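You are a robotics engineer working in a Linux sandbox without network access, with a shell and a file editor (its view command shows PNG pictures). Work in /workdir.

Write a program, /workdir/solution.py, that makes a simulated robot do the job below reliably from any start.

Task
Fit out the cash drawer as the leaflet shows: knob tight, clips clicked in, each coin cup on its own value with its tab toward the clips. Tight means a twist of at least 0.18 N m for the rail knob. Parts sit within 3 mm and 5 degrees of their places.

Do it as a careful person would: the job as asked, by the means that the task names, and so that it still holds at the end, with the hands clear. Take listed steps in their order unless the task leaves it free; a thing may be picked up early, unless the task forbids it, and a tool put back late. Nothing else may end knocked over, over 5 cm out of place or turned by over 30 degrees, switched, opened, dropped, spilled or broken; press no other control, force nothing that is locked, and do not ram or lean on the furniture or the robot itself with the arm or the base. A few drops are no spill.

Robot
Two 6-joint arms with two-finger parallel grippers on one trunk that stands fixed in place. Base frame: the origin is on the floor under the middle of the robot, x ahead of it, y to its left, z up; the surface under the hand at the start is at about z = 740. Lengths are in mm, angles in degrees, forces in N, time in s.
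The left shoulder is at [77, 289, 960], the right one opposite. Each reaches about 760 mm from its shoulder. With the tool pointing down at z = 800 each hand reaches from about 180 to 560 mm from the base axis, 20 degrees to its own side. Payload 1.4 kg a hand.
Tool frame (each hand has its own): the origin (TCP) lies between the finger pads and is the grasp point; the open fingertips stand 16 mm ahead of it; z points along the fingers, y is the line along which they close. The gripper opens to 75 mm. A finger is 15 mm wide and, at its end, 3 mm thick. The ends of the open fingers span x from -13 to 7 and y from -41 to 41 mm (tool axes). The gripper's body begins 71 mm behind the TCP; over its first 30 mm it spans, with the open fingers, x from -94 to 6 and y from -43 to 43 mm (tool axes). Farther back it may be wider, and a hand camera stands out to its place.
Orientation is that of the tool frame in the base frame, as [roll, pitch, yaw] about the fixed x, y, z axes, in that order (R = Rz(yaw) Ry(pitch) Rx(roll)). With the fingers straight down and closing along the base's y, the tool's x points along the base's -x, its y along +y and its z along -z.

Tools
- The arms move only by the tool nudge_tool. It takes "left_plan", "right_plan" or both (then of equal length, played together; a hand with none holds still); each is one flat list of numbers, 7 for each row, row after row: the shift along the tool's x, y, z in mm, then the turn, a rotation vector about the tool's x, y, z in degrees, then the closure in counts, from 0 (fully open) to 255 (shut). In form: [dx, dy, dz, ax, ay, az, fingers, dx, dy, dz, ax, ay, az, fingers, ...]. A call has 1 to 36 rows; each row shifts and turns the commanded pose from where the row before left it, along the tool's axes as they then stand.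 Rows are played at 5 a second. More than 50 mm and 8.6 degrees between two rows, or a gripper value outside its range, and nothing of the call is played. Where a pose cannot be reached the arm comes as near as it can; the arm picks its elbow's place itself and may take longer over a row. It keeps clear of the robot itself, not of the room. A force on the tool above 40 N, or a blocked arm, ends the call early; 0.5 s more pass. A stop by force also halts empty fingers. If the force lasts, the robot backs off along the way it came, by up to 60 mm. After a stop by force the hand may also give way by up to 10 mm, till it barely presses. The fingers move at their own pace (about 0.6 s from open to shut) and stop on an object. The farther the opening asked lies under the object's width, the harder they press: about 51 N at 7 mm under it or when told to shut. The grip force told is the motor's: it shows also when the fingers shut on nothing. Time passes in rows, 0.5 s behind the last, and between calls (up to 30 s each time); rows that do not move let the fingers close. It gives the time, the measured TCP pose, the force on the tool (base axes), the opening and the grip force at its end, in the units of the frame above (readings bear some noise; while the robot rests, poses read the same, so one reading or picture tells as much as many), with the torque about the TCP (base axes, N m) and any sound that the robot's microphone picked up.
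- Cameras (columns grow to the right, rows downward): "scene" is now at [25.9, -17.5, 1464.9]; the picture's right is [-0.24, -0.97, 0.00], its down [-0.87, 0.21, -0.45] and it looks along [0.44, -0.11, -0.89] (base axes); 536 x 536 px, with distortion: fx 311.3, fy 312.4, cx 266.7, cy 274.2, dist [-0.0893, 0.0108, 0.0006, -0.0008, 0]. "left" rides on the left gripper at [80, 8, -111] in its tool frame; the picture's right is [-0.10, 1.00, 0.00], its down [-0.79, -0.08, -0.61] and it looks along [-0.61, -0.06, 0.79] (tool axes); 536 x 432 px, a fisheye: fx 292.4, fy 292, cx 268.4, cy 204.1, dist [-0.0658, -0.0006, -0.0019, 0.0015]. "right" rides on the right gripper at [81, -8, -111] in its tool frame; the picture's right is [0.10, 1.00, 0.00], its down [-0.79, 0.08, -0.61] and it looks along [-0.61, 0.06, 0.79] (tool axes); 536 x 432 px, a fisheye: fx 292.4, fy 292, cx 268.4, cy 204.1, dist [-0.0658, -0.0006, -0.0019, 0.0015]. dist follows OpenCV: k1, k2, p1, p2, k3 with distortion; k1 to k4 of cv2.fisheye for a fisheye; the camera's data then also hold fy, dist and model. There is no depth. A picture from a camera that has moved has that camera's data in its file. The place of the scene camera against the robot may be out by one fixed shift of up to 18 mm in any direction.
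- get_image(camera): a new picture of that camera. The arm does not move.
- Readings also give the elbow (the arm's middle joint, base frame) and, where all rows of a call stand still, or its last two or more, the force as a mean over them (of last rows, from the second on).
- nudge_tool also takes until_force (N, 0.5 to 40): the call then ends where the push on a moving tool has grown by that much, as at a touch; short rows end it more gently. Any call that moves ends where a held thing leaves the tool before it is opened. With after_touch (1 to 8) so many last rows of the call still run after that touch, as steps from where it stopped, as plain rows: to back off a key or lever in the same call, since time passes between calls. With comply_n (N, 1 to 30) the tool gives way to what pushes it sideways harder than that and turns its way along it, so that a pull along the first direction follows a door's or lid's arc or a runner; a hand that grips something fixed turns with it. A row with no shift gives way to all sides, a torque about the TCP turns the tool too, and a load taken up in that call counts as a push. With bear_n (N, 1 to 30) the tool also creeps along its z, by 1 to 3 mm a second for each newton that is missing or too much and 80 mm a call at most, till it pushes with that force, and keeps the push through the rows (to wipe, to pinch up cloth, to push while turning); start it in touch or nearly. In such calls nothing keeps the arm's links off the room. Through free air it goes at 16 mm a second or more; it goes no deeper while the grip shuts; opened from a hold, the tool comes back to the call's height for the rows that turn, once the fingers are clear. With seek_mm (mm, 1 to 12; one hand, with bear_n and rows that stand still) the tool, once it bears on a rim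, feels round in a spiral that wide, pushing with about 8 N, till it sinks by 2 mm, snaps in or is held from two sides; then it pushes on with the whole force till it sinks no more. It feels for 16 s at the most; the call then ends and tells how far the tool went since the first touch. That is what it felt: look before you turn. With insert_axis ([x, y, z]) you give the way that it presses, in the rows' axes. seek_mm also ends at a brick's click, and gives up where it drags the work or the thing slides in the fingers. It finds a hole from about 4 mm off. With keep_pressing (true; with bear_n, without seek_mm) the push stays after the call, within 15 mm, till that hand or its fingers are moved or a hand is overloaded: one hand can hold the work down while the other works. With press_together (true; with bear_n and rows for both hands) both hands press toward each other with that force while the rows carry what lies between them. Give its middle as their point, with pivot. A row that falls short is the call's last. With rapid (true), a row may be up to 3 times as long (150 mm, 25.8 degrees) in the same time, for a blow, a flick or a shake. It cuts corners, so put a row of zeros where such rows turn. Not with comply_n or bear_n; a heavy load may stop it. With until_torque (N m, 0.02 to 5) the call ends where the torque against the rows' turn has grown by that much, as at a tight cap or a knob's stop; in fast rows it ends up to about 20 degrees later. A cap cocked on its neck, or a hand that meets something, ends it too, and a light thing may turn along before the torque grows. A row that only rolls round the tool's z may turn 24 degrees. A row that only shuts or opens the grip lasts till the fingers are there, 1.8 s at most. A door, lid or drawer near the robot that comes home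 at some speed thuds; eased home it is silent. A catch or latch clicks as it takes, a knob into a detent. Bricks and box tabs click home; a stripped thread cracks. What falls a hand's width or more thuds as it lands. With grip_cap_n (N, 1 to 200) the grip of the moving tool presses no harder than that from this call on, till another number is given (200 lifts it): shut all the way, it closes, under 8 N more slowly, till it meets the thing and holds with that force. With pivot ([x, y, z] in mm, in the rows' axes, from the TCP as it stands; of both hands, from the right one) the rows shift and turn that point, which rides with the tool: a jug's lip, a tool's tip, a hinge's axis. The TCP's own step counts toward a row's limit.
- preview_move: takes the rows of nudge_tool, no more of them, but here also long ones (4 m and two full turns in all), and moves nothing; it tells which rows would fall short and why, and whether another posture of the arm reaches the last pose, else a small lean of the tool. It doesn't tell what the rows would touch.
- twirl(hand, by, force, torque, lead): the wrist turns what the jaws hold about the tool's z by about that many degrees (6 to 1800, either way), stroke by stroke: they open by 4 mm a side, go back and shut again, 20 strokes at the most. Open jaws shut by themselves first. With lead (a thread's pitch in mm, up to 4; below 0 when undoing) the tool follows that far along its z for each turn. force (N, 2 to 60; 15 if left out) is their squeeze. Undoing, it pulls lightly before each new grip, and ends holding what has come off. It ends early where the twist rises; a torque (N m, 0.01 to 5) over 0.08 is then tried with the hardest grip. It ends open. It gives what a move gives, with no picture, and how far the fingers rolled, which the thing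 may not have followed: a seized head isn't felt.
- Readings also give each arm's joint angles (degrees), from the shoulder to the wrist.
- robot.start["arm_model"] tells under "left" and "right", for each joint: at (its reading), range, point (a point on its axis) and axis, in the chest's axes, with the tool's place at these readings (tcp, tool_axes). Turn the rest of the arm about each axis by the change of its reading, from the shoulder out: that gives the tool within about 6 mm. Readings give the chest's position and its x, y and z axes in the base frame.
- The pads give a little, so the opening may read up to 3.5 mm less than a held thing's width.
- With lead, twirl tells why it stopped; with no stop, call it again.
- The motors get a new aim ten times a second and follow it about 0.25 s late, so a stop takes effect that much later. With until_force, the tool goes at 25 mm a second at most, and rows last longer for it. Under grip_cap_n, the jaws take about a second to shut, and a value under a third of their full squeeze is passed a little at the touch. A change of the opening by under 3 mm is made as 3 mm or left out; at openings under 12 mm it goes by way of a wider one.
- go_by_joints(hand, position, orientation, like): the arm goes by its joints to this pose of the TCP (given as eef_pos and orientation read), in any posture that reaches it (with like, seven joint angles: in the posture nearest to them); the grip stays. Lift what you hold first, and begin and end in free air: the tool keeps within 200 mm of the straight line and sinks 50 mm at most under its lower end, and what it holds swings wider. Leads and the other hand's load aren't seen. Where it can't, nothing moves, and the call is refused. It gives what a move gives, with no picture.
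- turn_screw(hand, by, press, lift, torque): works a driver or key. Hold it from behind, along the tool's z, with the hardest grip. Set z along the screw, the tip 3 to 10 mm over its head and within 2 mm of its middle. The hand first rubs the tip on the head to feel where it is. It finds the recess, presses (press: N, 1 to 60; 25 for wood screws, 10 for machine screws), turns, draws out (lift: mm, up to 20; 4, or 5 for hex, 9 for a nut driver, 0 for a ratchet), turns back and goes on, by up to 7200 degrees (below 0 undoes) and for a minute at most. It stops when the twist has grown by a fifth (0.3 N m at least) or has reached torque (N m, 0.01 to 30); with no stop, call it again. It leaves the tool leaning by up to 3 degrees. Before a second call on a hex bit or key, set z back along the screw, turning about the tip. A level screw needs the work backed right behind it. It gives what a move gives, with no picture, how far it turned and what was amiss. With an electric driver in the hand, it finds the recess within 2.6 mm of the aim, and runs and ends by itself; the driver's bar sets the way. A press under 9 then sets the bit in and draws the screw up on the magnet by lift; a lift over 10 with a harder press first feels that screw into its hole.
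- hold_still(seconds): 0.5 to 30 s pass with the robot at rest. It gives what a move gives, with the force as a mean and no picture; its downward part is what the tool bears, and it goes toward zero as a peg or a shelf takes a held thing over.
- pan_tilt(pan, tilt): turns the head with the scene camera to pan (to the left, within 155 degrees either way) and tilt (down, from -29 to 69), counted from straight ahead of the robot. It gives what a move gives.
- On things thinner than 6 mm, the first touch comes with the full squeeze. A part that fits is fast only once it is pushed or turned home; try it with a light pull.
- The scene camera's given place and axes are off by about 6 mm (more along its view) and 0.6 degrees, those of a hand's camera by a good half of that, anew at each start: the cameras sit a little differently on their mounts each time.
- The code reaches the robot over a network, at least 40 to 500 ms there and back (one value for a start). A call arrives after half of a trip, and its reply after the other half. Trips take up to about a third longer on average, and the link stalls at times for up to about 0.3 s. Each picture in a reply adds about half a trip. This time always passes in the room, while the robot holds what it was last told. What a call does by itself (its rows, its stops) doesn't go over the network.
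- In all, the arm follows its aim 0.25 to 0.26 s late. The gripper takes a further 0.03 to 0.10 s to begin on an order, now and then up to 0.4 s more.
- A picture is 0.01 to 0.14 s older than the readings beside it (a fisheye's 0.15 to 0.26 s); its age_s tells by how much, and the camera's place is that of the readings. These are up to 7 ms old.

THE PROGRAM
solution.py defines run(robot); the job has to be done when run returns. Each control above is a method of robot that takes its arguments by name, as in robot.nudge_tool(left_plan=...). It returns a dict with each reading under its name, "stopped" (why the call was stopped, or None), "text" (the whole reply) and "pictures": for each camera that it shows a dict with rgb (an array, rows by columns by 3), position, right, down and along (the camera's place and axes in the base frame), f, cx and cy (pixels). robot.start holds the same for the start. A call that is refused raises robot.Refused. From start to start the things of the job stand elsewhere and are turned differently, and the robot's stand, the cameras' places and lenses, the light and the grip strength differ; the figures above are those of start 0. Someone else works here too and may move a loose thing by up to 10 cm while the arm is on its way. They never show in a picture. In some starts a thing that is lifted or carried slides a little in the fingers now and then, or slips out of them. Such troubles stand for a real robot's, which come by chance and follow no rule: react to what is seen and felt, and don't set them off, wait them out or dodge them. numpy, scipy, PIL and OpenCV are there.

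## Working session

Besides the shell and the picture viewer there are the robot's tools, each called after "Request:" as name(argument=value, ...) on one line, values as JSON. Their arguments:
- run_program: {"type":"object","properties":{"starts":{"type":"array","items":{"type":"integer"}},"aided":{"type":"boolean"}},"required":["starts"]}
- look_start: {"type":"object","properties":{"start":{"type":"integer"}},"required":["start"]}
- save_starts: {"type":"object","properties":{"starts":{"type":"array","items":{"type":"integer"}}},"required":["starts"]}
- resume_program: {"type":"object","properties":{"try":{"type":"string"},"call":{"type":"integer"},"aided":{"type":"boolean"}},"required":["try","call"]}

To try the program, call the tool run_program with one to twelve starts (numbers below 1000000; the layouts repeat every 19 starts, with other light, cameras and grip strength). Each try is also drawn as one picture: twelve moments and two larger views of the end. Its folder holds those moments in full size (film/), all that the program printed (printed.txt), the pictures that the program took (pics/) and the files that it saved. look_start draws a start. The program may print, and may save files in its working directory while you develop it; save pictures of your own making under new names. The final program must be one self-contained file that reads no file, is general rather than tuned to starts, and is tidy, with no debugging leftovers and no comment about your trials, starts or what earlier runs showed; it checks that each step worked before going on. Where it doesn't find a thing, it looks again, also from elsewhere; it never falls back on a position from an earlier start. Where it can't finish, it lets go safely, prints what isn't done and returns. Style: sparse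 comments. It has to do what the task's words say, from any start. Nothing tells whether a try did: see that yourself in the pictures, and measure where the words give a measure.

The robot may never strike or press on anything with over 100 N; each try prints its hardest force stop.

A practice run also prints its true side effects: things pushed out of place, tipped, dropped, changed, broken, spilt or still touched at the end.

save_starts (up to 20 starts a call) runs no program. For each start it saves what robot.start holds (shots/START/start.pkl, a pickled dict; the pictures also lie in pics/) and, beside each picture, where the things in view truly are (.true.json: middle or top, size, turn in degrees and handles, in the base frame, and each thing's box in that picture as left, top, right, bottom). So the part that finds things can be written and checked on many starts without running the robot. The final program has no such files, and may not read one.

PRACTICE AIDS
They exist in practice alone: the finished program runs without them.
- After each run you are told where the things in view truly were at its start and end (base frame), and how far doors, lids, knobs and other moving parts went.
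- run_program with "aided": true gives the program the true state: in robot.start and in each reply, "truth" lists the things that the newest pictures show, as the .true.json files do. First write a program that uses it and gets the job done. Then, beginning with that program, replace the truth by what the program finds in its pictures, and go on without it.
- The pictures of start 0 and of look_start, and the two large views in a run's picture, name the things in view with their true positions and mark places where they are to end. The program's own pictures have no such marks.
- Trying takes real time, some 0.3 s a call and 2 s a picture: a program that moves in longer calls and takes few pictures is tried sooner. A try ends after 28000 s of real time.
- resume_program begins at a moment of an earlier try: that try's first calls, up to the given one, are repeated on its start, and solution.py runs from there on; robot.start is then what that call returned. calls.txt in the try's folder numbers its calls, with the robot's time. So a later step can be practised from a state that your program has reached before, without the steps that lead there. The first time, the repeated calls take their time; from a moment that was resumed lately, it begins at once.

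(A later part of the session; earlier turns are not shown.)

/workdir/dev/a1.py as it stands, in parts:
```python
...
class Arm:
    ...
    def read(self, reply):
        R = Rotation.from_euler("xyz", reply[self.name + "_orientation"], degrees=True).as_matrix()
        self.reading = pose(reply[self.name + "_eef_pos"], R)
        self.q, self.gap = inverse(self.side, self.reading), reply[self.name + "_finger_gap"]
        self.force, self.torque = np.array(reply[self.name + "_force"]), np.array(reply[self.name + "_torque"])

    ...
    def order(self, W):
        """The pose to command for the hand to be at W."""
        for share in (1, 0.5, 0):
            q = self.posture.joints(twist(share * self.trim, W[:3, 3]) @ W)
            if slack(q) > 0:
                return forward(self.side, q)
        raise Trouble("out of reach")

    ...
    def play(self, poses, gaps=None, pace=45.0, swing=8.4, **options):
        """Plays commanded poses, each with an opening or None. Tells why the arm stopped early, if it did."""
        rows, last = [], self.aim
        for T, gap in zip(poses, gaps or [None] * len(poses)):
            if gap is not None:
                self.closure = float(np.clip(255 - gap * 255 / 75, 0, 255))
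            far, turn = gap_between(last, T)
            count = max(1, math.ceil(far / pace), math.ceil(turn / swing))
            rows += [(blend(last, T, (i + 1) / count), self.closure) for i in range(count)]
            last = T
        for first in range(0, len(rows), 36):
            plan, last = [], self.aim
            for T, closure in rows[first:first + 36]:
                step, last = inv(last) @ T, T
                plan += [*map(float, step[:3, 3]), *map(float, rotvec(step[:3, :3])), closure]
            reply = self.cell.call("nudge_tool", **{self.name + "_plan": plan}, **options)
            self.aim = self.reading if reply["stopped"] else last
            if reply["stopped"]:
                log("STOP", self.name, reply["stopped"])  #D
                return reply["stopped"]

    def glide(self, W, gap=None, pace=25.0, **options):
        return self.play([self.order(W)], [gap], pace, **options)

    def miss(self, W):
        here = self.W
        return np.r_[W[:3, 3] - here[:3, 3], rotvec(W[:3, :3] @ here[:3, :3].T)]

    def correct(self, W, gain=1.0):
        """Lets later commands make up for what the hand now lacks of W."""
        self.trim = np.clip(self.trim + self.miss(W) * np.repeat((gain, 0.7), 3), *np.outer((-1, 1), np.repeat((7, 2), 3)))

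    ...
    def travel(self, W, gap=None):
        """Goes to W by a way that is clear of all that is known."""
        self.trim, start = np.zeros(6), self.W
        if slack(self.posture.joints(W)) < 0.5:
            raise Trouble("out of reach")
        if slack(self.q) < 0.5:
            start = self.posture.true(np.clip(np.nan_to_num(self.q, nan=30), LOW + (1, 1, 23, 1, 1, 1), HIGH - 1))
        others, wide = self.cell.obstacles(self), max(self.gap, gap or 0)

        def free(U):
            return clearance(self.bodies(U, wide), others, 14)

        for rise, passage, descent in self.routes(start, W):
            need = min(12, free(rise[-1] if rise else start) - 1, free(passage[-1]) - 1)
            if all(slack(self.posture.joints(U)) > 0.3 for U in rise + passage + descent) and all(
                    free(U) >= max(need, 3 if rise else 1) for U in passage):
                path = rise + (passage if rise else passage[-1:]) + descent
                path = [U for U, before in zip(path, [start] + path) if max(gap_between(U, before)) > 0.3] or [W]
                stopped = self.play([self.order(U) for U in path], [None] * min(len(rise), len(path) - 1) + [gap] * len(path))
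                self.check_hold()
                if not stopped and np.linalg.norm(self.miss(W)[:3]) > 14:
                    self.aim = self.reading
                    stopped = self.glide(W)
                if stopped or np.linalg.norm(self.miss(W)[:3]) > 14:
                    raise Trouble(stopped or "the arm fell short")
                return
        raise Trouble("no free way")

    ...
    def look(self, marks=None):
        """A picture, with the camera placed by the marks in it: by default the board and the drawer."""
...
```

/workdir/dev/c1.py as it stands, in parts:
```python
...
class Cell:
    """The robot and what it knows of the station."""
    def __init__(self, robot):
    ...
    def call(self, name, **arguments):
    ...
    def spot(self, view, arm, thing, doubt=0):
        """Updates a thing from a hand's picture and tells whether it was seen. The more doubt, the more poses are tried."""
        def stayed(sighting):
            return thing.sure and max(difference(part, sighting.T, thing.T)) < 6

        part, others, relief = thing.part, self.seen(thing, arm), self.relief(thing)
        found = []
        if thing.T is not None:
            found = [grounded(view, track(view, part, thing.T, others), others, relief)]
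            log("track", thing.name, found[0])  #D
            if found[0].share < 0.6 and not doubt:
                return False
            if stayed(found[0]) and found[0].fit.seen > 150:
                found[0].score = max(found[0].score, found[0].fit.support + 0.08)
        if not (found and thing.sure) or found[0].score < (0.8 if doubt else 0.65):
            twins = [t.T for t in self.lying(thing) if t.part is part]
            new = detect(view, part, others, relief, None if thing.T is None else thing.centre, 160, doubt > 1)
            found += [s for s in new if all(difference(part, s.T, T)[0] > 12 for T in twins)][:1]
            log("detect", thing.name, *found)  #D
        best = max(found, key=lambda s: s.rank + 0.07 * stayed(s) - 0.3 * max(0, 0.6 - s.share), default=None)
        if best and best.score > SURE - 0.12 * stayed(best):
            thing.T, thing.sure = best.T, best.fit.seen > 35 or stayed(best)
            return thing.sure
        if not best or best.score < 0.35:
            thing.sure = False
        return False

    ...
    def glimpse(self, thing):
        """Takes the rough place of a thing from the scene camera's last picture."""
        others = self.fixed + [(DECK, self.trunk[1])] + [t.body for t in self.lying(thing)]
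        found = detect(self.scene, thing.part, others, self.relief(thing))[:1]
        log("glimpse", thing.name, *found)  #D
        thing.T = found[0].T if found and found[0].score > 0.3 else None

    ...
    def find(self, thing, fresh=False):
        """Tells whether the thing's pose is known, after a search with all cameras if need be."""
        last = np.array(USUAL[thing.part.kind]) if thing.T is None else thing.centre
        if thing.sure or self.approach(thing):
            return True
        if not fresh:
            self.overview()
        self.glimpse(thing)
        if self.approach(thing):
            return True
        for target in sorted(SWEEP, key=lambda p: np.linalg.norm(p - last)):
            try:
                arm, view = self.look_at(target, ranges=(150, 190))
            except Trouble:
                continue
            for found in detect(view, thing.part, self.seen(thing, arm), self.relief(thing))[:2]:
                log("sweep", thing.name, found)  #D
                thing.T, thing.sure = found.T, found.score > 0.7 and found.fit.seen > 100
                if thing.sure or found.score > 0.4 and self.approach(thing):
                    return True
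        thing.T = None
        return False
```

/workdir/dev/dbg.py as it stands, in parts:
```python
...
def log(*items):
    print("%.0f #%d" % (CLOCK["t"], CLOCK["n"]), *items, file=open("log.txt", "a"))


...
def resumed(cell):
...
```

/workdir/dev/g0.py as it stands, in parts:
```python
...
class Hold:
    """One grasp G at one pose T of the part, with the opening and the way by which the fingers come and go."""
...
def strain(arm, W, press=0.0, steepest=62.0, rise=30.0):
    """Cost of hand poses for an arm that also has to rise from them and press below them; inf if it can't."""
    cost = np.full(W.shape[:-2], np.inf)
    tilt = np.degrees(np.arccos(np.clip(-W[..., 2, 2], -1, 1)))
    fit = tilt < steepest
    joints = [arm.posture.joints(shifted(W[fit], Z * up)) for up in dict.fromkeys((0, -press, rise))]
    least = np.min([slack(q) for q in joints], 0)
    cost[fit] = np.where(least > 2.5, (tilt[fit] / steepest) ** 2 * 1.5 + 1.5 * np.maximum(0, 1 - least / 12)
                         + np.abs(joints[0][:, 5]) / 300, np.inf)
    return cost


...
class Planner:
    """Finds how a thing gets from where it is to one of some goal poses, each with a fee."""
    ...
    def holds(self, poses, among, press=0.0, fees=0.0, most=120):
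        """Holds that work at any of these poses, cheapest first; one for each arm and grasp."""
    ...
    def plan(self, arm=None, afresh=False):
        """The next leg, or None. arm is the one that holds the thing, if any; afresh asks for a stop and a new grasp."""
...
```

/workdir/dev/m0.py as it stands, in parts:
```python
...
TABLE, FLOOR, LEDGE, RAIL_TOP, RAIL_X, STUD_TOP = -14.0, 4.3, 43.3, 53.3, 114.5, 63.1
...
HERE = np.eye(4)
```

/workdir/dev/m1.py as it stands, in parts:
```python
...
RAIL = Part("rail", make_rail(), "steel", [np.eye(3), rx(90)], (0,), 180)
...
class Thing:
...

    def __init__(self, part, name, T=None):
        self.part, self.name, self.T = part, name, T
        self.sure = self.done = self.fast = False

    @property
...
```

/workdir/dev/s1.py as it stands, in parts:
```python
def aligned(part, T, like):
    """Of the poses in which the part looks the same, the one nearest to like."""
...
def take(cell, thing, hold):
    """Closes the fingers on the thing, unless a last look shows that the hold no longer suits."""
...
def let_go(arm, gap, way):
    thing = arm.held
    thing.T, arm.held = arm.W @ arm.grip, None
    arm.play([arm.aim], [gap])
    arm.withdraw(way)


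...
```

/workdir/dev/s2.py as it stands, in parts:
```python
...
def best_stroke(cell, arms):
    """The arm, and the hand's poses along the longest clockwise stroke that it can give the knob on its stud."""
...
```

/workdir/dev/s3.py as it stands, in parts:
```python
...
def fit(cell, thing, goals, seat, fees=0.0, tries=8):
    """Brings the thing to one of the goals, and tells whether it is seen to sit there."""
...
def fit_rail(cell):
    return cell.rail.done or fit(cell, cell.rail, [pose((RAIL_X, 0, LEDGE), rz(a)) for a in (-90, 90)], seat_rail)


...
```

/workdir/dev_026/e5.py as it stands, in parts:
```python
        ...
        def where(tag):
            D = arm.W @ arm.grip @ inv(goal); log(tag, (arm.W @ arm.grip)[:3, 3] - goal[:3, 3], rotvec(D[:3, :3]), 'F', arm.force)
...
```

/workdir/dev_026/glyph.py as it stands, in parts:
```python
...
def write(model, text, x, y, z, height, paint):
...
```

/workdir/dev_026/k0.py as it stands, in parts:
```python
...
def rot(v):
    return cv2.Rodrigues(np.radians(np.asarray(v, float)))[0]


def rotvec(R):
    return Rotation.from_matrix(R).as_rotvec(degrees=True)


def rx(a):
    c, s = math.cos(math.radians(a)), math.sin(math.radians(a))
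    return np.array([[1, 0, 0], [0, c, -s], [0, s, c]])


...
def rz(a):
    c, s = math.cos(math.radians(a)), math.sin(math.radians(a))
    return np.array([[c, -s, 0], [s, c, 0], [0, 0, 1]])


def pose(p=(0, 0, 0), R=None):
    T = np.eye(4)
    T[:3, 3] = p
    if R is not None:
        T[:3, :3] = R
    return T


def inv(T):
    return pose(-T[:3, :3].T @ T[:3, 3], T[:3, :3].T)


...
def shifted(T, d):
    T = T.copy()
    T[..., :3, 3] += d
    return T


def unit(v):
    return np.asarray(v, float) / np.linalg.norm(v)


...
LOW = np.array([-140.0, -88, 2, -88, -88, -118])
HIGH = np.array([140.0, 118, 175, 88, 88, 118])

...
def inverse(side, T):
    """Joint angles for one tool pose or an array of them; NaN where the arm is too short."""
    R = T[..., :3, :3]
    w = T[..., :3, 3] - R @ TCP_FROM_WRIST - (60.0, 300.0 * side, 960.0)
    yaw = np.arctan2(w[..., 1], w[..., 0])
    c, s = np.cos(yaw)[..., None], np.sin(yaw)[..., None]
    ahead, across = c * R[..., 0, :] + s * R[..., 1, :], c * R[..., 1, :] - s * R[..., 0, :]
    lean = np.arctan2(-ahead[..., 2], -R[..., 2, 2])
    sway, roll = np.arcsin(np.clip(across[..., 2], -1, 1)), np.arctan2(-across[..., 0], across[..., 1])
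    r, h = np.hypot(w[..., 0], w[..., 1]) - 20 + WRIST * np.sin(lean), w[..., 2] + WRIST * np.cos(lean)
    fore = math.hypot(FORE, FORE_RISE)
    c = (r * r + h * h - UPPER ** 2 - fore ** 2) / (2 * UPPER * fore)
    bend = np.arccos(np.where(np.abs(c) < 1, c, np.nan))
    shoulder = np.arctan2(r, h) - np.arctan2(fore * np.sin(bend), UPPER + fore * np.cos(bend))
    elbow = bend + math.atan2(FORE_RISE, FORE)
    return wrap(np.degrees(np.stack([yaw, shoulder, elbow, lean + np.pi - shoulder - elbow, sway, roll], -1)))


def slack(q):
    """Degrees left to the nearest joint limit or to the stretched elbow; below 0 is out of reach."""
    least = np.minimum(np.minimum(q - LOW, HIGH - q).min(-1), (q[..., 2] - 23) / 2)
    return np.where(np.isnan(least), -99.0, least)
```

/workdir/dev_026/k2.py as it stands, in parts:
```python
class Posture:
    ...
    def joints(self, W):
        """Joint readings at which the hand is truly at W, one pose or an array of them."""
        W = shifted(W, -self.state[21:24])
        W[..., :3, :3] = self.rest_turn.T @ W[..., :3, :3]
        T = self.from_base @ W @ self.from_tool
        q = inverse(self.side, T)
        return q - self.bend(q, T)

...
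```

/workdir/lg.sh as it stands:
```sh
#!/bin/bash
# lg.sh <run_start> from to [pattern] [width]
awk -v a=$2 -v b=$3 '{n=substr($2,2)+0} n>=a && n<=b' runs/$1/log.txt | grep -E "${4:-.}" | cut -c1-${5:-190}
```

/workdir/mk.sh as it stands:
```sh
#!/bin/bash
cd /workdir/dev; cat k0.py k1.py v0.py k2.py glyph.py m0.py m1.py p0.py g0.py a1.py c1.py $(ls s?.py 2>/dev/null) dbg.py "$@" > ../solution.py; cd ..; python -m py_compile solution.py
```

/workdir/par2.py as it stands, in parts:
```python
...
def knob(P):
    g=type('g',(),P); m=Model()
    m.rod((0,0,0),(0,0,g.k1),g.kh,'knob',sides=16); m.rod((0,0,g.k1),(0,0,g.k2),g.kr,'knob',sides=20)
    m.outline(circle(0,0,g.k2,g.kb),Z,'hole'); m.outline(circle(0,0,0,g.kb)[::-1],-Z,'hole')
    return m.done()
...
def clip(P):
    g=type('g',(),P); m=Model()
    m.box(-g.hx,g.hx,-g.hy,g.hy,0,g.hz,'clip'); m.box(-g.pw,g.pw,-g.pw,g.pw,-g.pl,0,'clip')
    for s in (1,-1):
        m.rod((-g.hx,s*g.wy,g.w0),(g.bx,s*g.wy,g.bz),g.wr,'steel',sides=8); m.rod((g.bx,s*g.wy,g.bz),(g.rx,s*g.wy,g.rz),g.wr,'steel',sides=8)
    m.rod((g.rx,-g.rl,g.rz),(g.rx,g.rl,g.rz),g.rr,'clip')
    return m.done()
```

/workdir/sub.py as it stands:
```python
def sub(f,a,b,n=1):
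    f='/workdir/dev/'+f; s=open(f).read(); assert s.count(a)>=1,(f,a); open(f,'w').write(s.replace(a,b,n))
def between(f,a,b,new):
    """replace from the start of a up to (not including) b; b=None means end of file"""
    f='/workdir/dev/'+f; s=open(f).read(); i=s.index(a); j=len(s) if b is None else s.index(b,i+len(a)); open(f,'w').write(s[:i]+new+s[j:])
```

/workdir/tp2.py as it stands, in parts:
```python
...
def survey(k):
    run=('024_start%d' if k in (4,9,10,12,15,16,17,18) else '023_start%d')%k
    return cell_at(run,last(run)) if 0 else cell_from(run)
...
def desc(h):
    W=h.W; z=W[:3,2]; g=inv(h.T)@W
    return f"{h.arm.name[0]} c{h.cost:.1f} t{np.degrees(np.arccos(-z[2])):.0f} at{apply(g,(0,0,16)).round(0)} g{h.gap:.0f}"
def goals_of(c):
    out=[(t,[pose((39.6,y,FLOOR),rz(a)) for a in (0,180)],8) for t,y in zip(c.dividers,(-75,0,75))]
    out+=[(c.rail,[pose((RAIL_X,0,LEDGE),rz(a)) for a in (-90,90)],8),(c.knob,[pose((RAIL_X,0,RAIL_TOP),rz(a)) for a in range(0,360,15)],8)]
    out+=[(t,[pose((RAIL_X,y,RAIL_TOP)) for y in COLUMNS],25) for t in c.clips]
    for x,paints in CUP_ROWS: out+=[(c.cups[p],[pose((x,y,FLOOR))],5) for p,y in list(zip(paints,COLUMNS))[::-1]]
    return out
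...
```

View /workdir/v/a.png

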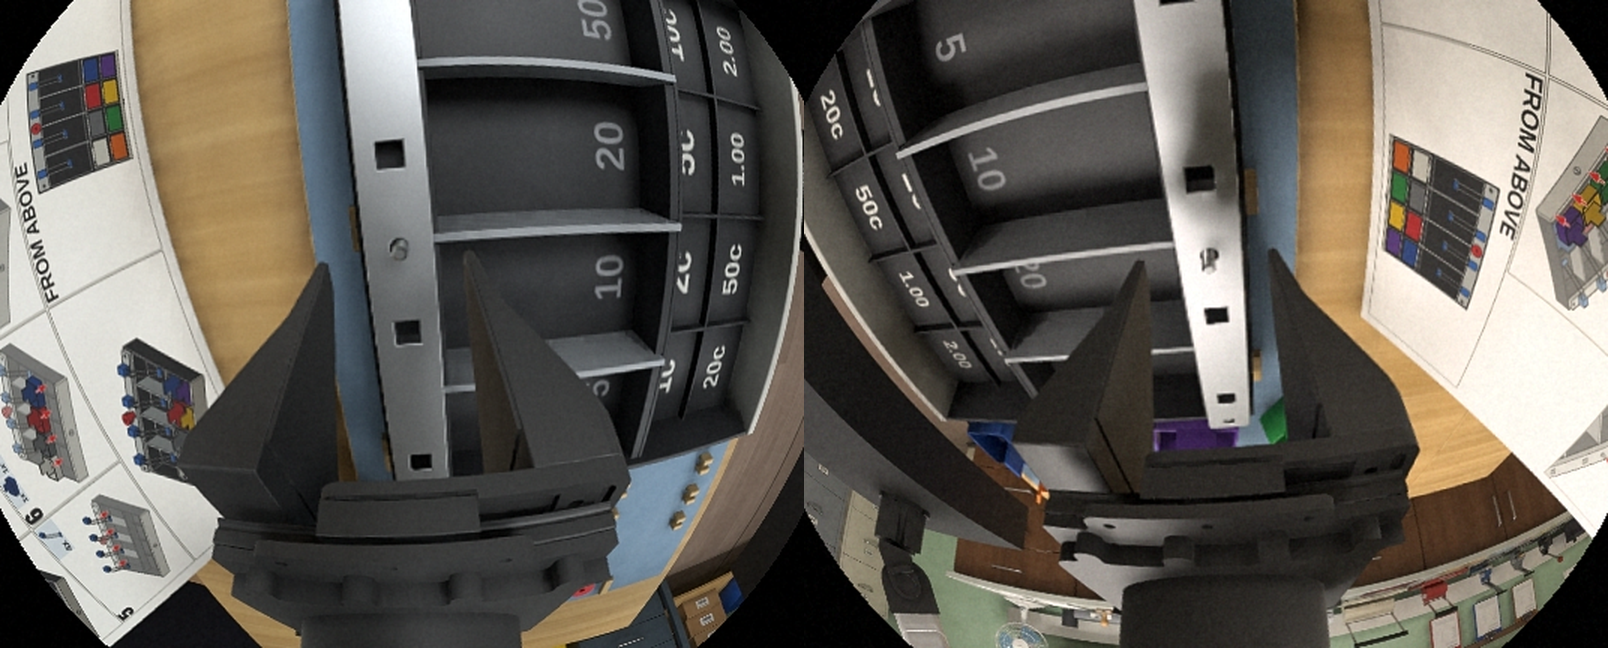

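```bash
cd /workdir; python - <<'E'
from sub import *
sub('k0.py','''"""Joint angles for one tool pose or an array of them; NaN where the arm is too short."""''','''"""Joint angles for one tool pose or an array of them; the elbow is straight where the arm is too short."""''')
sub('k0.py','np.arccos(np.where(np.abs(c) < 1, c, np.nan))','np.arccos(np.clip(c, -1, 1))')
between('k0.py','    least = np.minimum(np.minimum(q - LOW',None,'''    return np.minimum(np.minimum(q - LOW, HIGH - q).min(-1), (q[..., 2] - 23) / 2)
''')
sub('k0.py','HIGH = np.array([140.0, 118, 175, 88, 88, 118])','HIGH = np.array([140.0, 118, 175, 85, 88, 118])')
sub('g0.py','''    least = np.min([slack(q) for q in joints], 0)
    cost[fit] = np.where(least > 2.5, (tilt[fit] / steepest) ** 2 * 1.5 + 1.5 * np.maximum(0, 1 - least / 12)
                         + np.abs(joints[0][:, 5]) / 300, np.inf)''','''    least, elbow = slack(np.array(joints)).min(0), np.array(joints)[..., 2].min(0)
    cost[fit] = np.where(least > 2.5, (tilt[fit] / steepest) ** 2 * 1.5 + 1.5 * np.maximum(0, 1 - least / 12)
                         + np.maximum(0, 42 - elbow) ** 2 / 25 + np.abs(joints[0][:, 5]) / 300, np.inf)''')
sub('a1.py','np.clip(np.nan_to_num(self.q, nan=30), LOW + (1, 1, 23, 1, 1, 1), HIGH - 1)','np.clip(self.q, LOW + (1, 1, 23, 1, 1, 1), HIGH - 1)')
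sub('a1.py','''        R = Rotation.from_euler("xyz", reply[self.name + "_orientation"], degrees=True).as_matrix()
        self.reading = pose(reply[self.name + "_eef_pos"], R)
''','''        self.told = dict(position=reply[self.name + "_eef_pos"], orientation=reply[self.name + "_orientation"],
                         like=reply[self.name + "_joint angles"])
        self.reading = pose(self.told["position"], Rotation.from_euler("xyz", self.told["orientation"], degrees=True).as_matrix())
''')
sub('a1.py','''            if reply["stopped"]:
                log("STOP", self.name, reply["stopped"])  #D
                return reply["stopped"]
''','''            if reply["stopped"]:
                log("STOP", self.name, reply["stopped"])  #D
                return reply["stopped"]
            if "out of reach" in reply["text"]:
                log("STOP", self.name, [line for line in reply["text"].splitlines() if "out of reach" in line])  #D
                self.anchor()
                return "the arm fell short"

    def anchor(self):
        """Makes the commanded pose, from which rows count, the measured one again."""
        self.aim = self.reading
        if self.cell.call("go_by_joints", hand=self.name, **self.told)["stopped"]:
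            self.aim = self.reading
''')
sub('a1.py','''                    self.aim = self.reading
                    stopped = self.glide(W)''','''                    self.anchor()
                    stopped = self.glide(W)''')
E
cat tp2.py | head -60; grep -n "def difference" -A14 dev/p0.py
```

```text
import sys
exec(open('off.py').read())
def last(run): return max(int(f.split('/')[-1][:-4]) for f in glob.glob(f'runs/{run}/state/*.pkl'))
def survey(k):
    run=('024_start%d' if k in (4,9,10,12,15,16,17,18) else '023_start%d')%k
    return cell_at(run,last(run)) if 0 else cell_from(run)
def cell_from(run):
    c=Cell(Bot()); restore(c,state(run,last(run))); c.run=run; return c
def desc(h):
    W=h.W; z=W[:3,2]; g=inv(h.T)@W
    return f"{h.arm.name[0]} c{h.cost:.1f} t{np.degrees(np.arccos(-z[2])):.0f} at{apply(g,(0,0,16)).round(0)} g{h.gap:.0f}"
def goals_of(c):
    out=[(t,[pose((39.6,y,FLOOR),rz(a)) for a in (0,180)],8) for t,y in zip(c.dividers,(-75,0,75))]
    out+=[(c.rail,[pose((RAIL_X,0,LEDGE),rz(a)) for a in (-90,90)],8),(c.knob,[pose((RAIL_X,0,RAIL_TOP),rz(a)) for a in range(0,360,15)],8)]
    out+=[(t,[pose((RAIL_X,y,RAIL_TOP)) for y in COLUMNS],25) for t in c.clips]
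    for x,paints in CUP_ROWS: out+=[(c.cups[p],[pose((x,y,FLOOR))],5) for p,y in list(zip(paints,COLUMNS))[::-1]]
    return out
if __name__=='__main__':
  for k in map(int,sys.argv[1:]):
    c=survey(k); print('== layout',k,inv(c.trunk[1])[:2,3].round(0))
    for t,goals,press in goals_of(c):
        if t.part is CLIP:
            P=Planner(c.arms,t,c.standing(t)); s=''
            for g in goals:
                r=P.carry(t.T,[g],press); s+=' %s'%(r and '%s%.1f'%(r[0].arm.name[0],r[0].cost+r[1].cost))
            print('  clip',t.centre.round(0),s); continue
        t0=time.time(); r=Planner(c.arms,t,c.standing(t)).carry(t.T,goals,press)
        if not r or r[0].cost+r[1].cost>2.5 or time.time()-t0>3: print('  ',t.name,t.centre.round(0),t.T[2,:3].round(1),'%.1fs'%(time.time()-t0),r and (desc(r[0]),desc(r[1])))
        t.T=goals[0]; t.done=True
279:def difference(part, A, B):
280-    """Distance and angle between two poses of a part, leaving out the turns that change nothing."""
281-    apart = float(np.linalg.norm(apply(A, part.model.middle) - apply(B, part.model.middle)))
282-    if part.kind == "knob":
283-        return apart, math.degrees(math.acos(np.clip(A[:3, 2] @ B[:3, 2], -1, 1)))
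284-    if part.turns == 180:
285-        return apart, math.degrees(math.acos(min(1.0, np.abs((A[:3, :2] * B[:3, :2]).sum(0)).min())))
286-    return apart, gap_between(A, B)[1]
287-
288-
289-def lying_poses(view, part, like, uv, relief, thorough):
290-    """Likely poses of a part seen at the pixel uv, each with a bonus for being usual."""
291-    spot, leans = view.at_height(uv, 12.0), [np.eye(3)]
292-    yaws = np.arange(0, part.turns, {"knob": 30, "cup": 15}.get(part.kind, 7.5))
293-    for axis, edge, out in ((0, MAT[1], Y), (0, MAT[0], -Y), (1, MAT[2], X), (1, MAT[3], -X)):
```

```bash
cd /workdir; python - <<'E'
from sub import *
sub('m1.py','''        self.part, self.name, self.T = part, name, T
        self.sure = self.done = self.fast = False
''','''        self.part, self.name, self.T, self.last = part, name, None, HERE
        self.sure = self.done = self.fast = False

    def note(self, T):
        """Takes a newly found pose, or None. The rail looks alike both ways round, so it keeps the way it last had."""
        self.last = self.last if self.T is None else self.T
        self.T = aligned(RAIL, T, self.last) if self.part is RAIL and T is not None else T
''')
sub('m1.py','def __init__(self, part, name, T=None):','def __init__(self, part, name):')
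sub('c1.py','''            thing.T, thing.sure = best.T, best.fit.seen > 35 or stayed(best)
''','''            thing.sure = best.fit.seen > 35 or stayed(best)
            thing.note(best.T)
''')
sub('c1.py','thing.T = found[0].T if found and found[0].score > 0.3 else None','thing.note(found[0].T if found and found[0].score > 0.3 else None)')
sub('c1.py','''                thing.T, thing.sure = found.T, found.score > 0.7 and found.fit.seen > 100
''','''                thing.note(found.T)
                thing.sure = found.score > 0.7 and found.fit.seen > 100
''')
sub('c1.py','''        thing.T = None
        return False''','''        thing.note(None)
        return False''')
sub('s3.py','[pose((RAIL_X, 0, LEDGE), rz(a)) for a in (-90, 90)]','[pose((RAIL_X, 0, LEDGE), rz(-90))]')
E
sed -i 's/\[pose((RAIL_X,0,LEDGE),rz(a)) for a in (-90,90)\]/[pose((RAIL_X,0,LEDGE),rz(-90))]/' tp2.py
python - <<'E'
import re
s=open('/workdir/tp2.py').read()
s=s.replace('''g{h.gap:.0f}"''','''g{h.gap:.0f} e{h.arm.posture.joints(W)[2]:.0f}/{h.arm.posture.joints(shifted(W,Z*30))[2]:.0f}"''')
open('/workdir/tp2.py','w').write(s)
E
cat > tr1.py <<'E'
__name__='x'
exec(open('tp2.py').read())
for k in map(int,sys.argv[1:]):
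    c=survey(k); jobs=goals_of(c)
    for t,goals,_ in jobs[:3]: t.T=goals[0]; t.done=True
    t,goals,_=jobs[3]; P=Planner(c,t,goals); H=P.holds(P.goals,P.firm,P.press,0,400)
    print('==',k,inv(c.trunk[1])[:2,3].round(0),' | '.join(next((desc(h) for h in H if h.arm is a),'-') for a in c.arms))
    leg=P.plan(); print('     ',leg and desc(leg.take)+' -> '+desc(leg.put)+(' PASS' if leg.meeting is not None else '')+('' if leg.final else ' STOP %s'%leg.put.T[:3,3]))
    t.T=goals[0]; t.done=True; c.knob.T=pose((RAIL_X,0,RAIL_TOP+6))
    a,W=best_stroke(c,c.arms); q=a.posture.joints(shifted(W,Z*14)); print('      knob',a.name,len(W),'tilt %.0f'%np.degrees(np.arccos(-W[0,2,2])),'elbow',q[:,2].min().round(),'pitch',q[:,3].max().round())
E
(python tr1.py 0 1 2 3 4 5 6 7 8 9 > /tmp/a.txt 2>&1 &  python tr1.py 10 11 12 13 14 15 16 17 18 > /tmp/b.txt 2>&1; wait); cat /tmp/a.txt /tmp/b.txt
```

```text
== 0 [ 372. -139.] l c1.9 t45 at[0. 0. 5.] g44 e51/48 | r c0.6 t0 at[0. 0. 2.] g44 e65/61
      l c1.4 t45 at[ 0. -0.  5.] g44 e161/159 -> l c1.3 t45 at[0. 0. 5.] g44 e51/48
      knob right 20 tilt 8 elbow 63.0 pitch 65.0
== 1 [ 319. -131.] l c1.6 t38 at[ 0. -0.  5.] g44 e58/54 | r c0.6 t0 at[0. 0. 2.] g44 e82/79
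      l c3.2 t45 at[45.  0.  5.] g44 e161/159 -> l c1.0 t45 at[45.  0.  5.] g44 e54/51
      knob right 20 tilt 8 elbow 81.0 pitch 59.0
== 2 [471.   4.] l c6.1 t38 at[-46.  -0.   6.] g45 e41/38 | r c4.8 t38 at[31. -0.  6.] g45 e47/45
      l c5.0 t45 at[-46.  -0.   6.] g45 e143/142 -> l c5.3 t45 at[-46.  -0.   6.] g45 e39/33
      knob left 13 tilt 45 elbow 30.0 pitch 53.0
== 3 [419. -43.] l c2.0 t45 at[0. 0. 5.] g44 e53/49 | r c1.3 t30 at[-1.  0.  4.] g44 e56/52
      l c1.6 t45 at[-0. -0.  5.] g44 e148/147 -> l c1.4 t45 at[0. 0. 5.] g44 e53/49
      knob right 19 tilt 30 elbow 30.0 pitch 74.0
== 4 [413. -29.] l c2.5 t45 at[-15.   0.   5.] g44 e47/43 | r c1.8 t38 at[0. 0. 5.] g44 e50/45
      l c2.0 t45 at[-15.   0.   5.] g44 e150/148 -> l c1.3 t45 at[-15.   0.   5.] g44 e47/43
      knob right 16 tilt 30 elbow 32.0 pitch 70.0
== 5 [463.  14.] l c4.7 t38 at[-31.  -0.   6.] g45 e45/43 | r c7.1 t38 at[46. -0.  6.] g45 e39/36
      l c5.0 t45 at[-46.  -0.   6.] g45 e144/143 -> l c2.5 t45 at[-46.  -0.   6.] g45 e44/39
      knob left 15 tilt 52 elbow 32.0 pitch 53.0
== 6 [320. -25.] l c0.9 t15 at[ 0. -0.  3.] g44 e55/50 | r c0.6 t0 at[0. 0. 2.] g44 e57/52
      l c0.5 t15 at[0. 0. 3.] g44 e140/137 -> l c0.6 t15 at[ 0. -0.  3.] g44 e55/50
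      knob right 20 tilt 8 elbow 60.0 pitch 67.0
== 7 [475. -34.] l c9.9 t38 at[-46.  -0.   6.] g45 e36/32 | r c6.3 t19 at[30. -0.  6.] g45 e47/42
      l c1.7 t53 at[-12.   0.   3.] g44 e144/144 -> r c7.9 t24 at[45. -0.  6.] g45 e41/36 PASS
      knob right 13 tilt 45 elbow 40.0 pitch 49.0
== 8 [414. -97.] l c2.5 t45 at[-15.   0.   5.] g44 e47/43 | r c0.8 t8 at[-0. -0.  2.] g44 e58/54
      l c2.0 t45 at[-15.   0.   5.] g44 e155/154 -> l c1.3 t45 at[-15.   0.   5.] g44 e47/43
      knob right 20 tilt 15 elbow 29.0 pitch 79.0
== 9 [ 417. -149.] l c2.5 t53 at[-15.  -0.   5.] g44 e50/47 | r c0.8 t8 at[-0. -0.  2.] g44 e54/49
      l c2.3 t53 at[-15.   0.   5.] g44 e162/161 -> l c1.3 t53 at[-15.  -0.   5.] g44 e50/47
      knob right 20 tilt 15 elbow 34.0 pitch 81.0
== 10 [428.  72.] l c1.1 t22 at[ 1. -0.  3.] g44 e57/52 | r c2.5 t52 at[15.  0.  5.] g44 e52/49
      l c0.6 t23 at[ 1. -0.  3.] g44 e120/117 -> l c0.8 t22 at[ 1. -0.  3.] g44 e57/52
      knob left 20 tilt 15 elbow 33.0 pitch 74.0
== 11 [429.  10.] l c1.6 t30 at[-14.  -0.   4.] g44 e50/45 | r c2.0 t45 at[0. 0. 5.] g44 e55/52
      l c1.3 t30 at[-14.  -0.   4.] g44 e134/132 -> l c0.7 t30 at[-14.  -0.   4.] g44 e50/45
      knob left 17 tilt 38 elbow 42.0 pitch 60.0
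== 12 [379.  47.] l c0.7 t8 at[ 0. -0.  2.] g44 e54/49 | r c1.2 t30 at[-1.  0.  4.] g44 e59/54
      l c0.1 t8 at[0. 0. 2.] g44 e110/107 -> l c0.7 t8 at[ 0. -0.  2.] g44 e54/49
      knob left 20 tilt 8 elbow 43.0 pitch 74.0
== 13 [363. -89.] l c1.7 t38 at[ 0. -0.  5.] g44 e53/49 | r c0.7 t8 at[-0. -0.  2.] g44 e60/56
      l c1.1 t38 at[0. 0. 5.] g44 e154/151 -> l c1.1 t38 at[ 0. -0.  5.] g44 e53/49
      knob right 20 tilt 8 elbow 51.0 pitch 71.0
== 14 [427.  20.] l c2.0 t45 at[0. 0. 5.] g44 e53/49 | r c2.0 t45 at[0. 0. 5.] g44 e57/54
      l c1.4 t45 at[ 0. -0.  5.] g44 e141/140 -> l c1.4 t45 at[0. 0. 5.] g44 e53/49
      knob right 15 tilt 38 elbow 40.0 pitch 57.0
== 15 [433.   6.] l c1.7 t38 at[ 0. -0.  5.] g44 e54/50 | r c2.0 t45 at[0. 0. 5.] g44 e54/50
      l c1.3 t30 at[-14.  -0.   4.] g44 e134/132 -> l c0.9 t30 at[-14.  -0.   4.] g44 e47/42
      knob left 15 tilt 30 elbow 35.0 pitch 63.0
== 16 [335. -49.] l c0.8 t15 at[ 0. -0.  3.] g44 e58/54 | r c0.6 t0 at[0. 0. 2.] g44 e61/57
      l c0.7 t8 at[-15.  -0.   2.] g44 e136/133 -> l c0.3 t8 at[-15.  -0.   2.] g44 e51/45
      knob right 20 tilt 8 elbow 63.0 pitch 64.0
== 17 [317. -40.] l c0.8 t15 at[ 0. -0.  3.] g44 e59/55 | r c0.7 t8 at[-0. -0.  2.] g44 e63/59
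      l c0.8 t7 at[-15.   0.   2.] g44 e138/135 -> l c0.3 t8 at[-15.  -0.   2.] g44 e51/46
      knob right 20 tilt 8 elbow 55.0 pitch 71.0
== 18 [372. -46.] l c1.4 t30 at[ 1. -0.  4.] g44 e49/44 | r c0.9 t8 at[15. -0.  2.] g44 e53/48
      l c0.7 t30 at[ 1. -0.  4.] g44 e142/140 -> l c1.1 t30 at[ 1. -0.  4.] g44 e49/44
      knob right 20 tilt 8 elbow 36.0 pitch 77.0
```

```bash
cd /workdir; for r in 026_start2 026_start5 026_start7; do echo == $r; awk '/===== fit_dividers/{f=1} /===== fit_rail/{f=0} f' runs/$r/log.txt | grep -E "PLAN|TROUBLE|closed|held|SLID" | cut -c1-210 | head -8; done; echo; echo == 24; grep -v -E "look|track|detect|home|glimpse" runs/029_start24/log.txt | grep -v "^ " | awk '/===== fit_dividers/{f=1} f' | cut -c1-210 | head -14; echo == 26; ./lg.sh 029_start26 166 172; ./lg.sh 029_start26 178 260 "." 200 | head -30
```

```text
== 026_start2
276 #125 PLAN rail <left c4.36 tilt45 tip[-30.7  -0.    5.7] y[0.  1.  0.1] gap45> -> <left c2.10 tilt45 tip[-30.7  -0.    5.7] y[0.  1.  0.1] gap45> goal[114.5   0.   43.3] r[  0.   0. -90.]
291 #131 closed 27.7 28.8
296 #133 held <0.70 sup0.65 n293 col0.90 bl0.30 sh0.92 [112.4   3.   81. ] r[  0.1   2.  -89.2]> change [-0.3  0.  -0.1] [-0.   0.1  0.2]
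298 #135 held <0.70 sup0.65 n293 col0.91 bl0.30 sh0.92 [113.7   1.9  73. ] r[  0.4   1.9 -89.6]> change [-0.1 -0.1 -0.1] [-0.1  0.1 -0. ]
== 026_start5
201 #101 PLAN rail <left c2.33 tilt53 tip[-15.  -0.   5.] y[-0.  1.  0.] gap44> -> <left c2.52 tilt53 tip[-15.  -0.   5.] y[0. 1. 0.] gap44> goal[114.5   0.   43.3] r[  0.   0. -90.]
214 #107 closed 27.6 27.8
219 #109 held <0.62 sup0.60 n259 col0.81 bl0.30 sh1.00 [116.7   6.7  79. ] r[  1.3   1.6 -89.5]> change [-1.3 -0.   0.1] [-0.2  0.9 -0.1]
221 #111 held <0.62 sup0.61 n257 col0.79 bl0.29 sh1.00 [115.    5.8  65.8] r[  0.7   1.3 -89.5]> change [-0.2  0.1  0.1] [ 0.1 -0.   0. ]
== 026_start7
317 #173 PLAN rail <left c1.70 tilt53 tip[-12.2  -0.    2.9] y[-0.  1. -0.] gap44> -> <right c6.37 tilt24 tip[45.4 -0.1  5.9] y[0.  1.  0.1] gap45> PASS goal[114.5   0.   43.3] r[  0.   0. -90.]
333 #179 closed 27.6 27.8
347 #187 closed 27.3 28.8
357 #192 held <0.62 sup0.78 n212 col0.69 bl0.40 sh0.62 [109.   -3.   79.3] r[  0.1  -0.9 -89.5]> change [-0.3 -0.4  0.1] [-0.   0.1  0.2]
359 #194 held <0.67 sup0.84 n187 col0.72 bl0.40 sh0.62 [112.2  -3.   68.6] r[ -0.4  -0.8 -90.1]> change [-0.2 -0.1  0.1] [ 0.1  0.1 -0. ]

== 24
304 #123 ===== fit_dividers
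304 #123 PLAN rail <left c2.33 tilt53 tip[-15.   0.   5.] y[ 0.  1. -0.] gap44> -> <left c2.53 tilt53 tip[-15.  -0.   5.] y[0. 1. 0.] gap44> goal[114.5   0.   43.3] r[  0.   0. -90.]
313 #126 take 0.7361900928569094 0.10730869908578941 2
316 #127 approach 13 [-1.2  1.1  0.9  0.2 -0.1  0.1] [-1.2 -0.5  3.6]
317 #128 approach 0 [-0.   0.6  0.8  0.   0.1  0. ] [1.3 1.2 3.1]
318 #129 closed 27.6 27.8
323 #131 held <0.79 sup0.68 n293 col0.83 bl0.16 sh1.00 [111.8   4.8  73.5] r[ -0.    2.3 -89.4]> change [-1.4 -0.1  0.3] [-0.3  0.4  0.3]
325 #132 go 31.0 [0. 0. 0. 0.] is [ 2.6  2.5 29.1] F [ 1.2 -0.6 -0.8] M [ 1.6 -0.1  0.3] gap 27.6
325 #133 TROUBLE fit_rail SVD did not converge CRASH Traceback (most recent call last):
numpy.linalg.LinAlgError: SVD did not converge

325 #133 PLAN rail None
329 #134 TROUBLE rail out of reach
329 #134 TROUBLE rail out of reach
== 26
262 #170 look right [110.  -41.2  94.6] fix [-4.2 -0.5 -1.2  0.1 -0.2  0.1] sup 0.14 721 False
262 #170 look right [110.  -41.2  94.6] fix [-15.6  -6.4  -2.5  -0.3   0.8  -0.1] sup 0.37 743 False
262 #170 held <0.29 sup0.83 n169 col-0.00 bl0.42 sh0.61 [110.5  -2.2  76.1] r[ -0.6   0.1 -89.9]> change [0. 0. 0.] [0. 0. 0.]
264 #171 go 31.0 [0. 0. 0. 0.] is [-0.5 -1.3 28.3] F [ 3.3  0.4 -0.2] M [0.4 0.4 0.4] gap 27.6
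264 #172 look right [111.9 -41.1  89.2] fix [ 6.   1.1  1.9  0.3 -0.3  0.1] sup 0.82 746 True
264 #172 held <0.71 sup0.82 n169 col0.86 bl0.43 sh0.62 [106.5  -3.6  69.6] r[ -0.1  -0.4 -90.1]> change [ 0.1 -0.   0.2] [ 0.1  0.1 -0.1]
264 #172 TROUBLE rail out of reach
264 #172 PLAN rail <right c0.00 tilt37 tip[29.7 -0.   6. ] y[-0.   1.   0.1] gap46> -> <left c5.99 tilt38 tip[-45.6  -0.1   5.8] y[ 0.  -1.  -0.1] gap45> PASS goal[114.5   0.   43.3] r[  0. 
281 #178 TROUBLE rail no free way
292 #184 look right [-76.5  40.8 145.1] fix [-4.6  0.1  0.7  0.1 -0.1  0.2] sup 0.68 900 True
292 #184 track rail <0.39 sup0.54 n325 col0.84 bl0.35 sh0.73 [-75.5  27.4  45.9] r[ 37.8 -31.8 -88.7]>
292 #184 detect rail <0.39 sup0.54 n325 col0.84 bl0.35 sh0.73 [-75.5  27.4  45.9] r[ 37.8 -31.8 -88.7]> <0.13 sup0.22 n146 col0.16 bl0.03 sh0.76 [-279.2  275.4    0.2] r[69.6 68.6 69.2]>
297 #186 look right [-132.9   52.3  130.9] fix [-2.5  2.9  0.7 -0.2 -0.1 -0. ] sup 0.75 900 True
297 #186 track rail <0.39 sup0.53 n470 col0.84 bl0.35 sh1.00 [-74.   30.5  56.4] r[ 46.3 -35.4 -87.6]>
297 #186 detect rail <0.39 sup0.53 n470 col0.84 bl0.35 sh1.00 [-74.   30.5  56.4] r[ 46.3 -35.4 -87.6]> <0.29 sup0.43 n58 col0.44 bl0.03 sh0.26 [-184.4  274.4   45.6] r[55.7 82.8 59.8]>
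309 #188 glimpse rail <0.46 sup0.53 n144 col0.49 bl0.23 sh1.00 [-217.6  303.   -14. ] r[-0.1 -0.1 90.2]>
313 #190 look left [-192.9  297.5  101.4] fix [ 0.7 -0.9  0.8  0.1 -0.1  0. ] sup 0.69 499 True
313 #190 track rail <-0.09 sup0.29 n452 col-0.06 bl0.30 sh1.00 [-212.8  305.4  -14. ] r[-0.  0. 90.]>
313 #190 detect rail <-0.09 sup0.29 n452 col-0.06 bl0.30 sh1.00 [-212.8  305.4  -14. ] r[-0.  0. 90.]>
318 #192 look left [-227.1  330.   100.7] fix [-0.1  1.   0.8 -0.2 -0.   0. ] sup 0.54 184 True
318 #192 track rail <0.35 sup0.27 n230 col0.49 bl0.04 sh0.69 [-207.9  303.3  -14. ] r[ 0.  -0.  90.2]>
318 #192 detect rail <0.35 sup0.27 n230 col0.49 bl0.04 sh0.69 [-207.9  303.3  -14. ] r[ 0.  -0.  90.2]> <0.23 sup0.31 n334 col0.49 bl0.05 sh0.66 [-206.2  280.9   15.4] r[ -8.1 -19.7  88.6]>
328 #194 look left [-128.    69.9  151.1] fix [ 0.3  1.3 -0.1  0.   0.1 -0.1] sup 0.75 900 True
328 #194 sweep rail <0.49 sup0.47 n169 col0.64 bl0.08 sh0.63 [-206.1  302.7  -10. ] r[16.1 18.5 88.8]>
335 #196 look left [-176.8  298.3  101.7] fix [ 0.6 -0.4  0.8  0.1 -0.   0.2] sup 0.68 585 True
335 #196 track rail <0.10 sup0.53 n406 col-0.17 bl0.06 sh0.98 [-190.5  303.6   -3.1] r[ 2.9 17.8 85.7]>
335 #196 detect rail <0.10 sup0.53 n406 col-0.17 bl0.06 sh0.98 [-190.5  303.6   -3.1] r[ 2.9 17.8 85.7]> <0.06 sup0.07 n305 col0.40 bl0.07 sh0.96 [-246.4  291.   -14. ] r[ 0.  -0.  90.2]>
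340 #198 look left [-213.3  329.5  100.9] fix [-0.2  0.7  0.6 -0.2  0.1  0. ] sup 0.54 191 True
340 #198 track rail <0.44 sup0.33 n233 col0.55 bl0.05 sh0.70 [-207.3  303.9  -14. ] r[ 0.  -0.  90.1]>
340 #198 detect rail <0.44 sup0.33 n233 col0.55 bl0.05 sh0.70 [-207.3  303.9  -14. ] r[ 0.  -0.  90.1]> <0.43 sup0.43 n249 col0.68 bl0.07 sh0.57 [-206.7  252.2   83. ] r[ 33.6 -34.2  85.1]>
340 #198 sweep rail <-0.06 sup0.39 n205 col0.32 bl0.52 sh0.88 [-205.8  191.9  -18.6] r[ 2.   2.3 89.7]>
351 #200 look left [-175.6  -95.9  139.6] fix [ 1.3  1.4  0.4 -0.1  0.1  0. ] sup 0.72 811 True
351 #200 sweep rail <0.31 sup0.29 n248 col0.45 bl0.09 sh1.00 [-206.   139.1  -14. ] r[ 0.1  0.7 89.9]>
351 #200 sweep rail <0.17 sup0.43 n207 col0.33 bl0.29 sh0.98 [-200.3  -71.1   -3.5] r[75.9 74.4 66.3]>
359 #202 look left [-82.1 275.9 150.4] fix [ 0.  -1.3  0.4  0.  -0.1  0. ] sup 0.66 829 True
359 #202 sweep rail <-0.00 sup0.00 n0 col0.00 bl1.00 sh0.00 [-267.4  -54.7  -14. ] r[ 0.  0. 90.]>
364 #204 look left [ 83.   97.2 123.4] fix [-0.2  0.4 -0.9  0.2 -0.1 -0. ] sup 0.69 596 True
367 #206 look left [ 72.5 -48.2 157.3] fix [ 0.6  0.5 -0.7  0.  -0.   0.1] sup 0.63 623 True
```

```bash
cd /workdir; cat > dev/e12.py <<'E'


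def run(robot):
    cell = Cell(robot)
    resumed(cell)
    arm, rail = cell.arms[0], cell.rail
    def tell(tag):
        arm.look([])
        t = [t for t in cell.reply.get("truth", []) if "clip rail" in t["name"]]
        T = arm.W @ arm.grip if arm.held else rail.T
        print("  ", tag, "gap", arm.gap, "believed", rotvec(T[:3, :3]), "truth", [(x["centre"], x["tilt"], x["yaw"], x["foot_top_z"]) for x in t], "F", arm.force)
    for a, depth, x in ((8, 1, 0), (12, 1, 0), (12, 4, 0), (18, 5, 0), (12, 1, -30), (0, 2, -60)):
        y = rx(a) @ Y
        z = rot(y * -38) @ unit(np.cross(y, X))
        G = pose((x, 0, 5) + z * (depth - 16), np.c_[np.cross(y, z), y, z])
        hold = Hold(arm, 0, G, 29, rail.T, 0, 45, Z)
        print(a, depth, x, z, arm.posture.joints(hold.W))
        try:
            for _ in range(2):
                hold = Hold(arm, 0, G, 29, rail.T, 0, 45, Z)
                if take(cell, rail, hold):
                    break
            W = arm.W
            arm.glide(shifted(W, Z * 30))
            tell("lifted")
            arm.play([arm.order(shifted(W, Z * 30 + d)) for d in (X * 40, -X * 20 + Z * 30, X * 0)])
            tell("shaken")
            arm.glide(shifted(W, -Z * 1), None, 8)
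            let_go(arm, 50, Z)
            cell.spot(arm.look(), arm, rail, 1)
        except Trouble as t:
            print("trouble", t)
E
./mk.sh e12.py; echo "029_start24 123" > resume.txt
```

```text
(no output)
```

Request:
resume_program(try="029_start24", call=123, aided=true)

```text
start 24: the program crashed; ended at 356 s after 36 calls; force stops 0; side effects: none; picture: runs/036_start24/film.png
truly, at the start (base frame, mm): note divider middle [390.0, 225.0, 774.0], turned -90.0 degrees; note divider middle [390.0, 265.0, 774.0], turned -90.0 degrees; note divider middle [390.0, 305.0, 774.0], turned -90.0 degrees; clip rail middle [475.0, 410.0, 767.0], turned 0.0 degrees; coin cup middle [515.0, -330.0, 780.0], turned -90.0 degrees; coin cup middle [422.0, -232.0, 780.0], turned 75.0 degrees; coin cup middle [658.0, -368.0, 776.0], turned 4.0 degrees; coin cup middle [563.0, -420.0, 780.0], turned -84.0 degrees; coin cup middle [435.0, -330.0, 780.0], turned -90.0 degrees; coin cup middle [461.0, -435.0, 777.0], turned -115.0 degrees; coin cup middle [361.0, -410.0, 780.0], turned 79.0 degrees; coin cup middle [558.0, -219.0, 780.0], turned -92.0 degrees; rail knob middle [407.0, 350.0, 767.0], turned -29.0 degrees; note clip middle [653.0, 110.0, 758.0], turned 6.0 degrees; note clip middle [574.0, 310.0, 787.0], turned -90.0 degrees; note clip middle [575.0, 266.0, 787.0], turned -90.0 degrees
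truly, at the end (base frame, mm): note divider middle [515.0, -65.0, 778.0], turned -90.0 degrees; note divider middle [515.0, 10.0, 778.0], turned -90.0 degrees; note divider middle [515.0, 85.0, 778.0], turned -90.0 degrees; clip rail middle [467.0, 409.0, 767.0], turned -1.0 degrees; coin cup middle [515.0, -330.0, 780.0], turned -90.0 degrees; coin cup middle [422.0, -232.0, 780.0], turned 75.0 degrees; coin cup middle [658.0, -368.0, 776.0], turned 4.0 degrees; coin cup middle [563.0, -420.0, 780.0], turned -84.0 degrees; coin cup middle [435.0, -330.0, 780.0], turned -90.0 degrees; coin cup middle [461.0, -435.0, 777.0], turned -115.0 degrees; coin cup middle [361.0, -410.0, 780.0], turned 79.0 degrees; coin cup middle [558.0, -219.0, 780.0], turned -92.0 degrees; rail knob middle [407.0, 350.0, 767.0], turned -29.0 degrees; note clip middle [653.0, 110.0, 758.0], turned 6.0 degrees; note clip middle [574.0, 310.0, 787.0], turned -90.0 degrees; note clip middle [575.0, 266.0, 787.0], turned -90.0 degrees
8 1 0 [ 0.6  0.1 -0.8] [ 14.5  28.4 127.6 -15.4  -2.5 -15.7]
   lifted gap 28.2 believed [ 0.2  0.5 -0.3] truth [([470.0, 408.0, 791.0], 1, 0.0, [785.0, 798.0])] F [ 0.4  0.2 -5.4]
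   shaken gap 28.2 believed [ 0.1  0.7 -0.4] truth [([468.0, 407.0, 792.0], 1, 0.0, [785.0, 800.0])] F [-4.2 -0.8  1.2]
12 1 0 [ 0.6  0.2 -0.8] [ 12.6  27.7 130.1 -18.    1.3 -16.9]
   lifted gap 28.5 believed [ 0.4  0.4 -0.6] truth [([466.0, 406.0, 794.0], 1, 0.0, [787.0, 801.0])] F [ 0.3  0.6 -6.1]
   shaken gap 28.5 believed [ 0.4  0.8 -0.6] truth [([467.0, 409.0, 797.0], 1, 0.0, [789.0, 804.0])] F [-4.5 -0.4  0.3]
12 4 0 [ 0.6  0.2 -0.8] [ 13.3  28.1 130.2 -18.4   0.6 -17.4]
   lifted gap 44.4 believed [ 0.2 -0.2 -0.7] truth [([467.0, 409.0, 767.0], 0, -1.0, [762.0, 772.0])] F [-1.5 -0.3 -3.6]
   shaken gap 44.4 believed [ 0.2 -0.2 -0.7] truth [([467.0, 409.0, 767.0], 0, -1.0, [762.0, 772.0])] F [-5.  -1.   1.7]
Traceback (most recent call last):
  File "solution.py", line 2671, in run
    let_go(arm, 50, Z)
    ~~~~~~^^^^^^^^^^^^
  File "solution.py", line 2223, in let_go
    thing.T, arm.held = arm.W @ arm.grip, None
    ^^^^^^^
AttributeError: 'NoneType' object has no attribute 'T' and no __dict__ for setting new attributes
```

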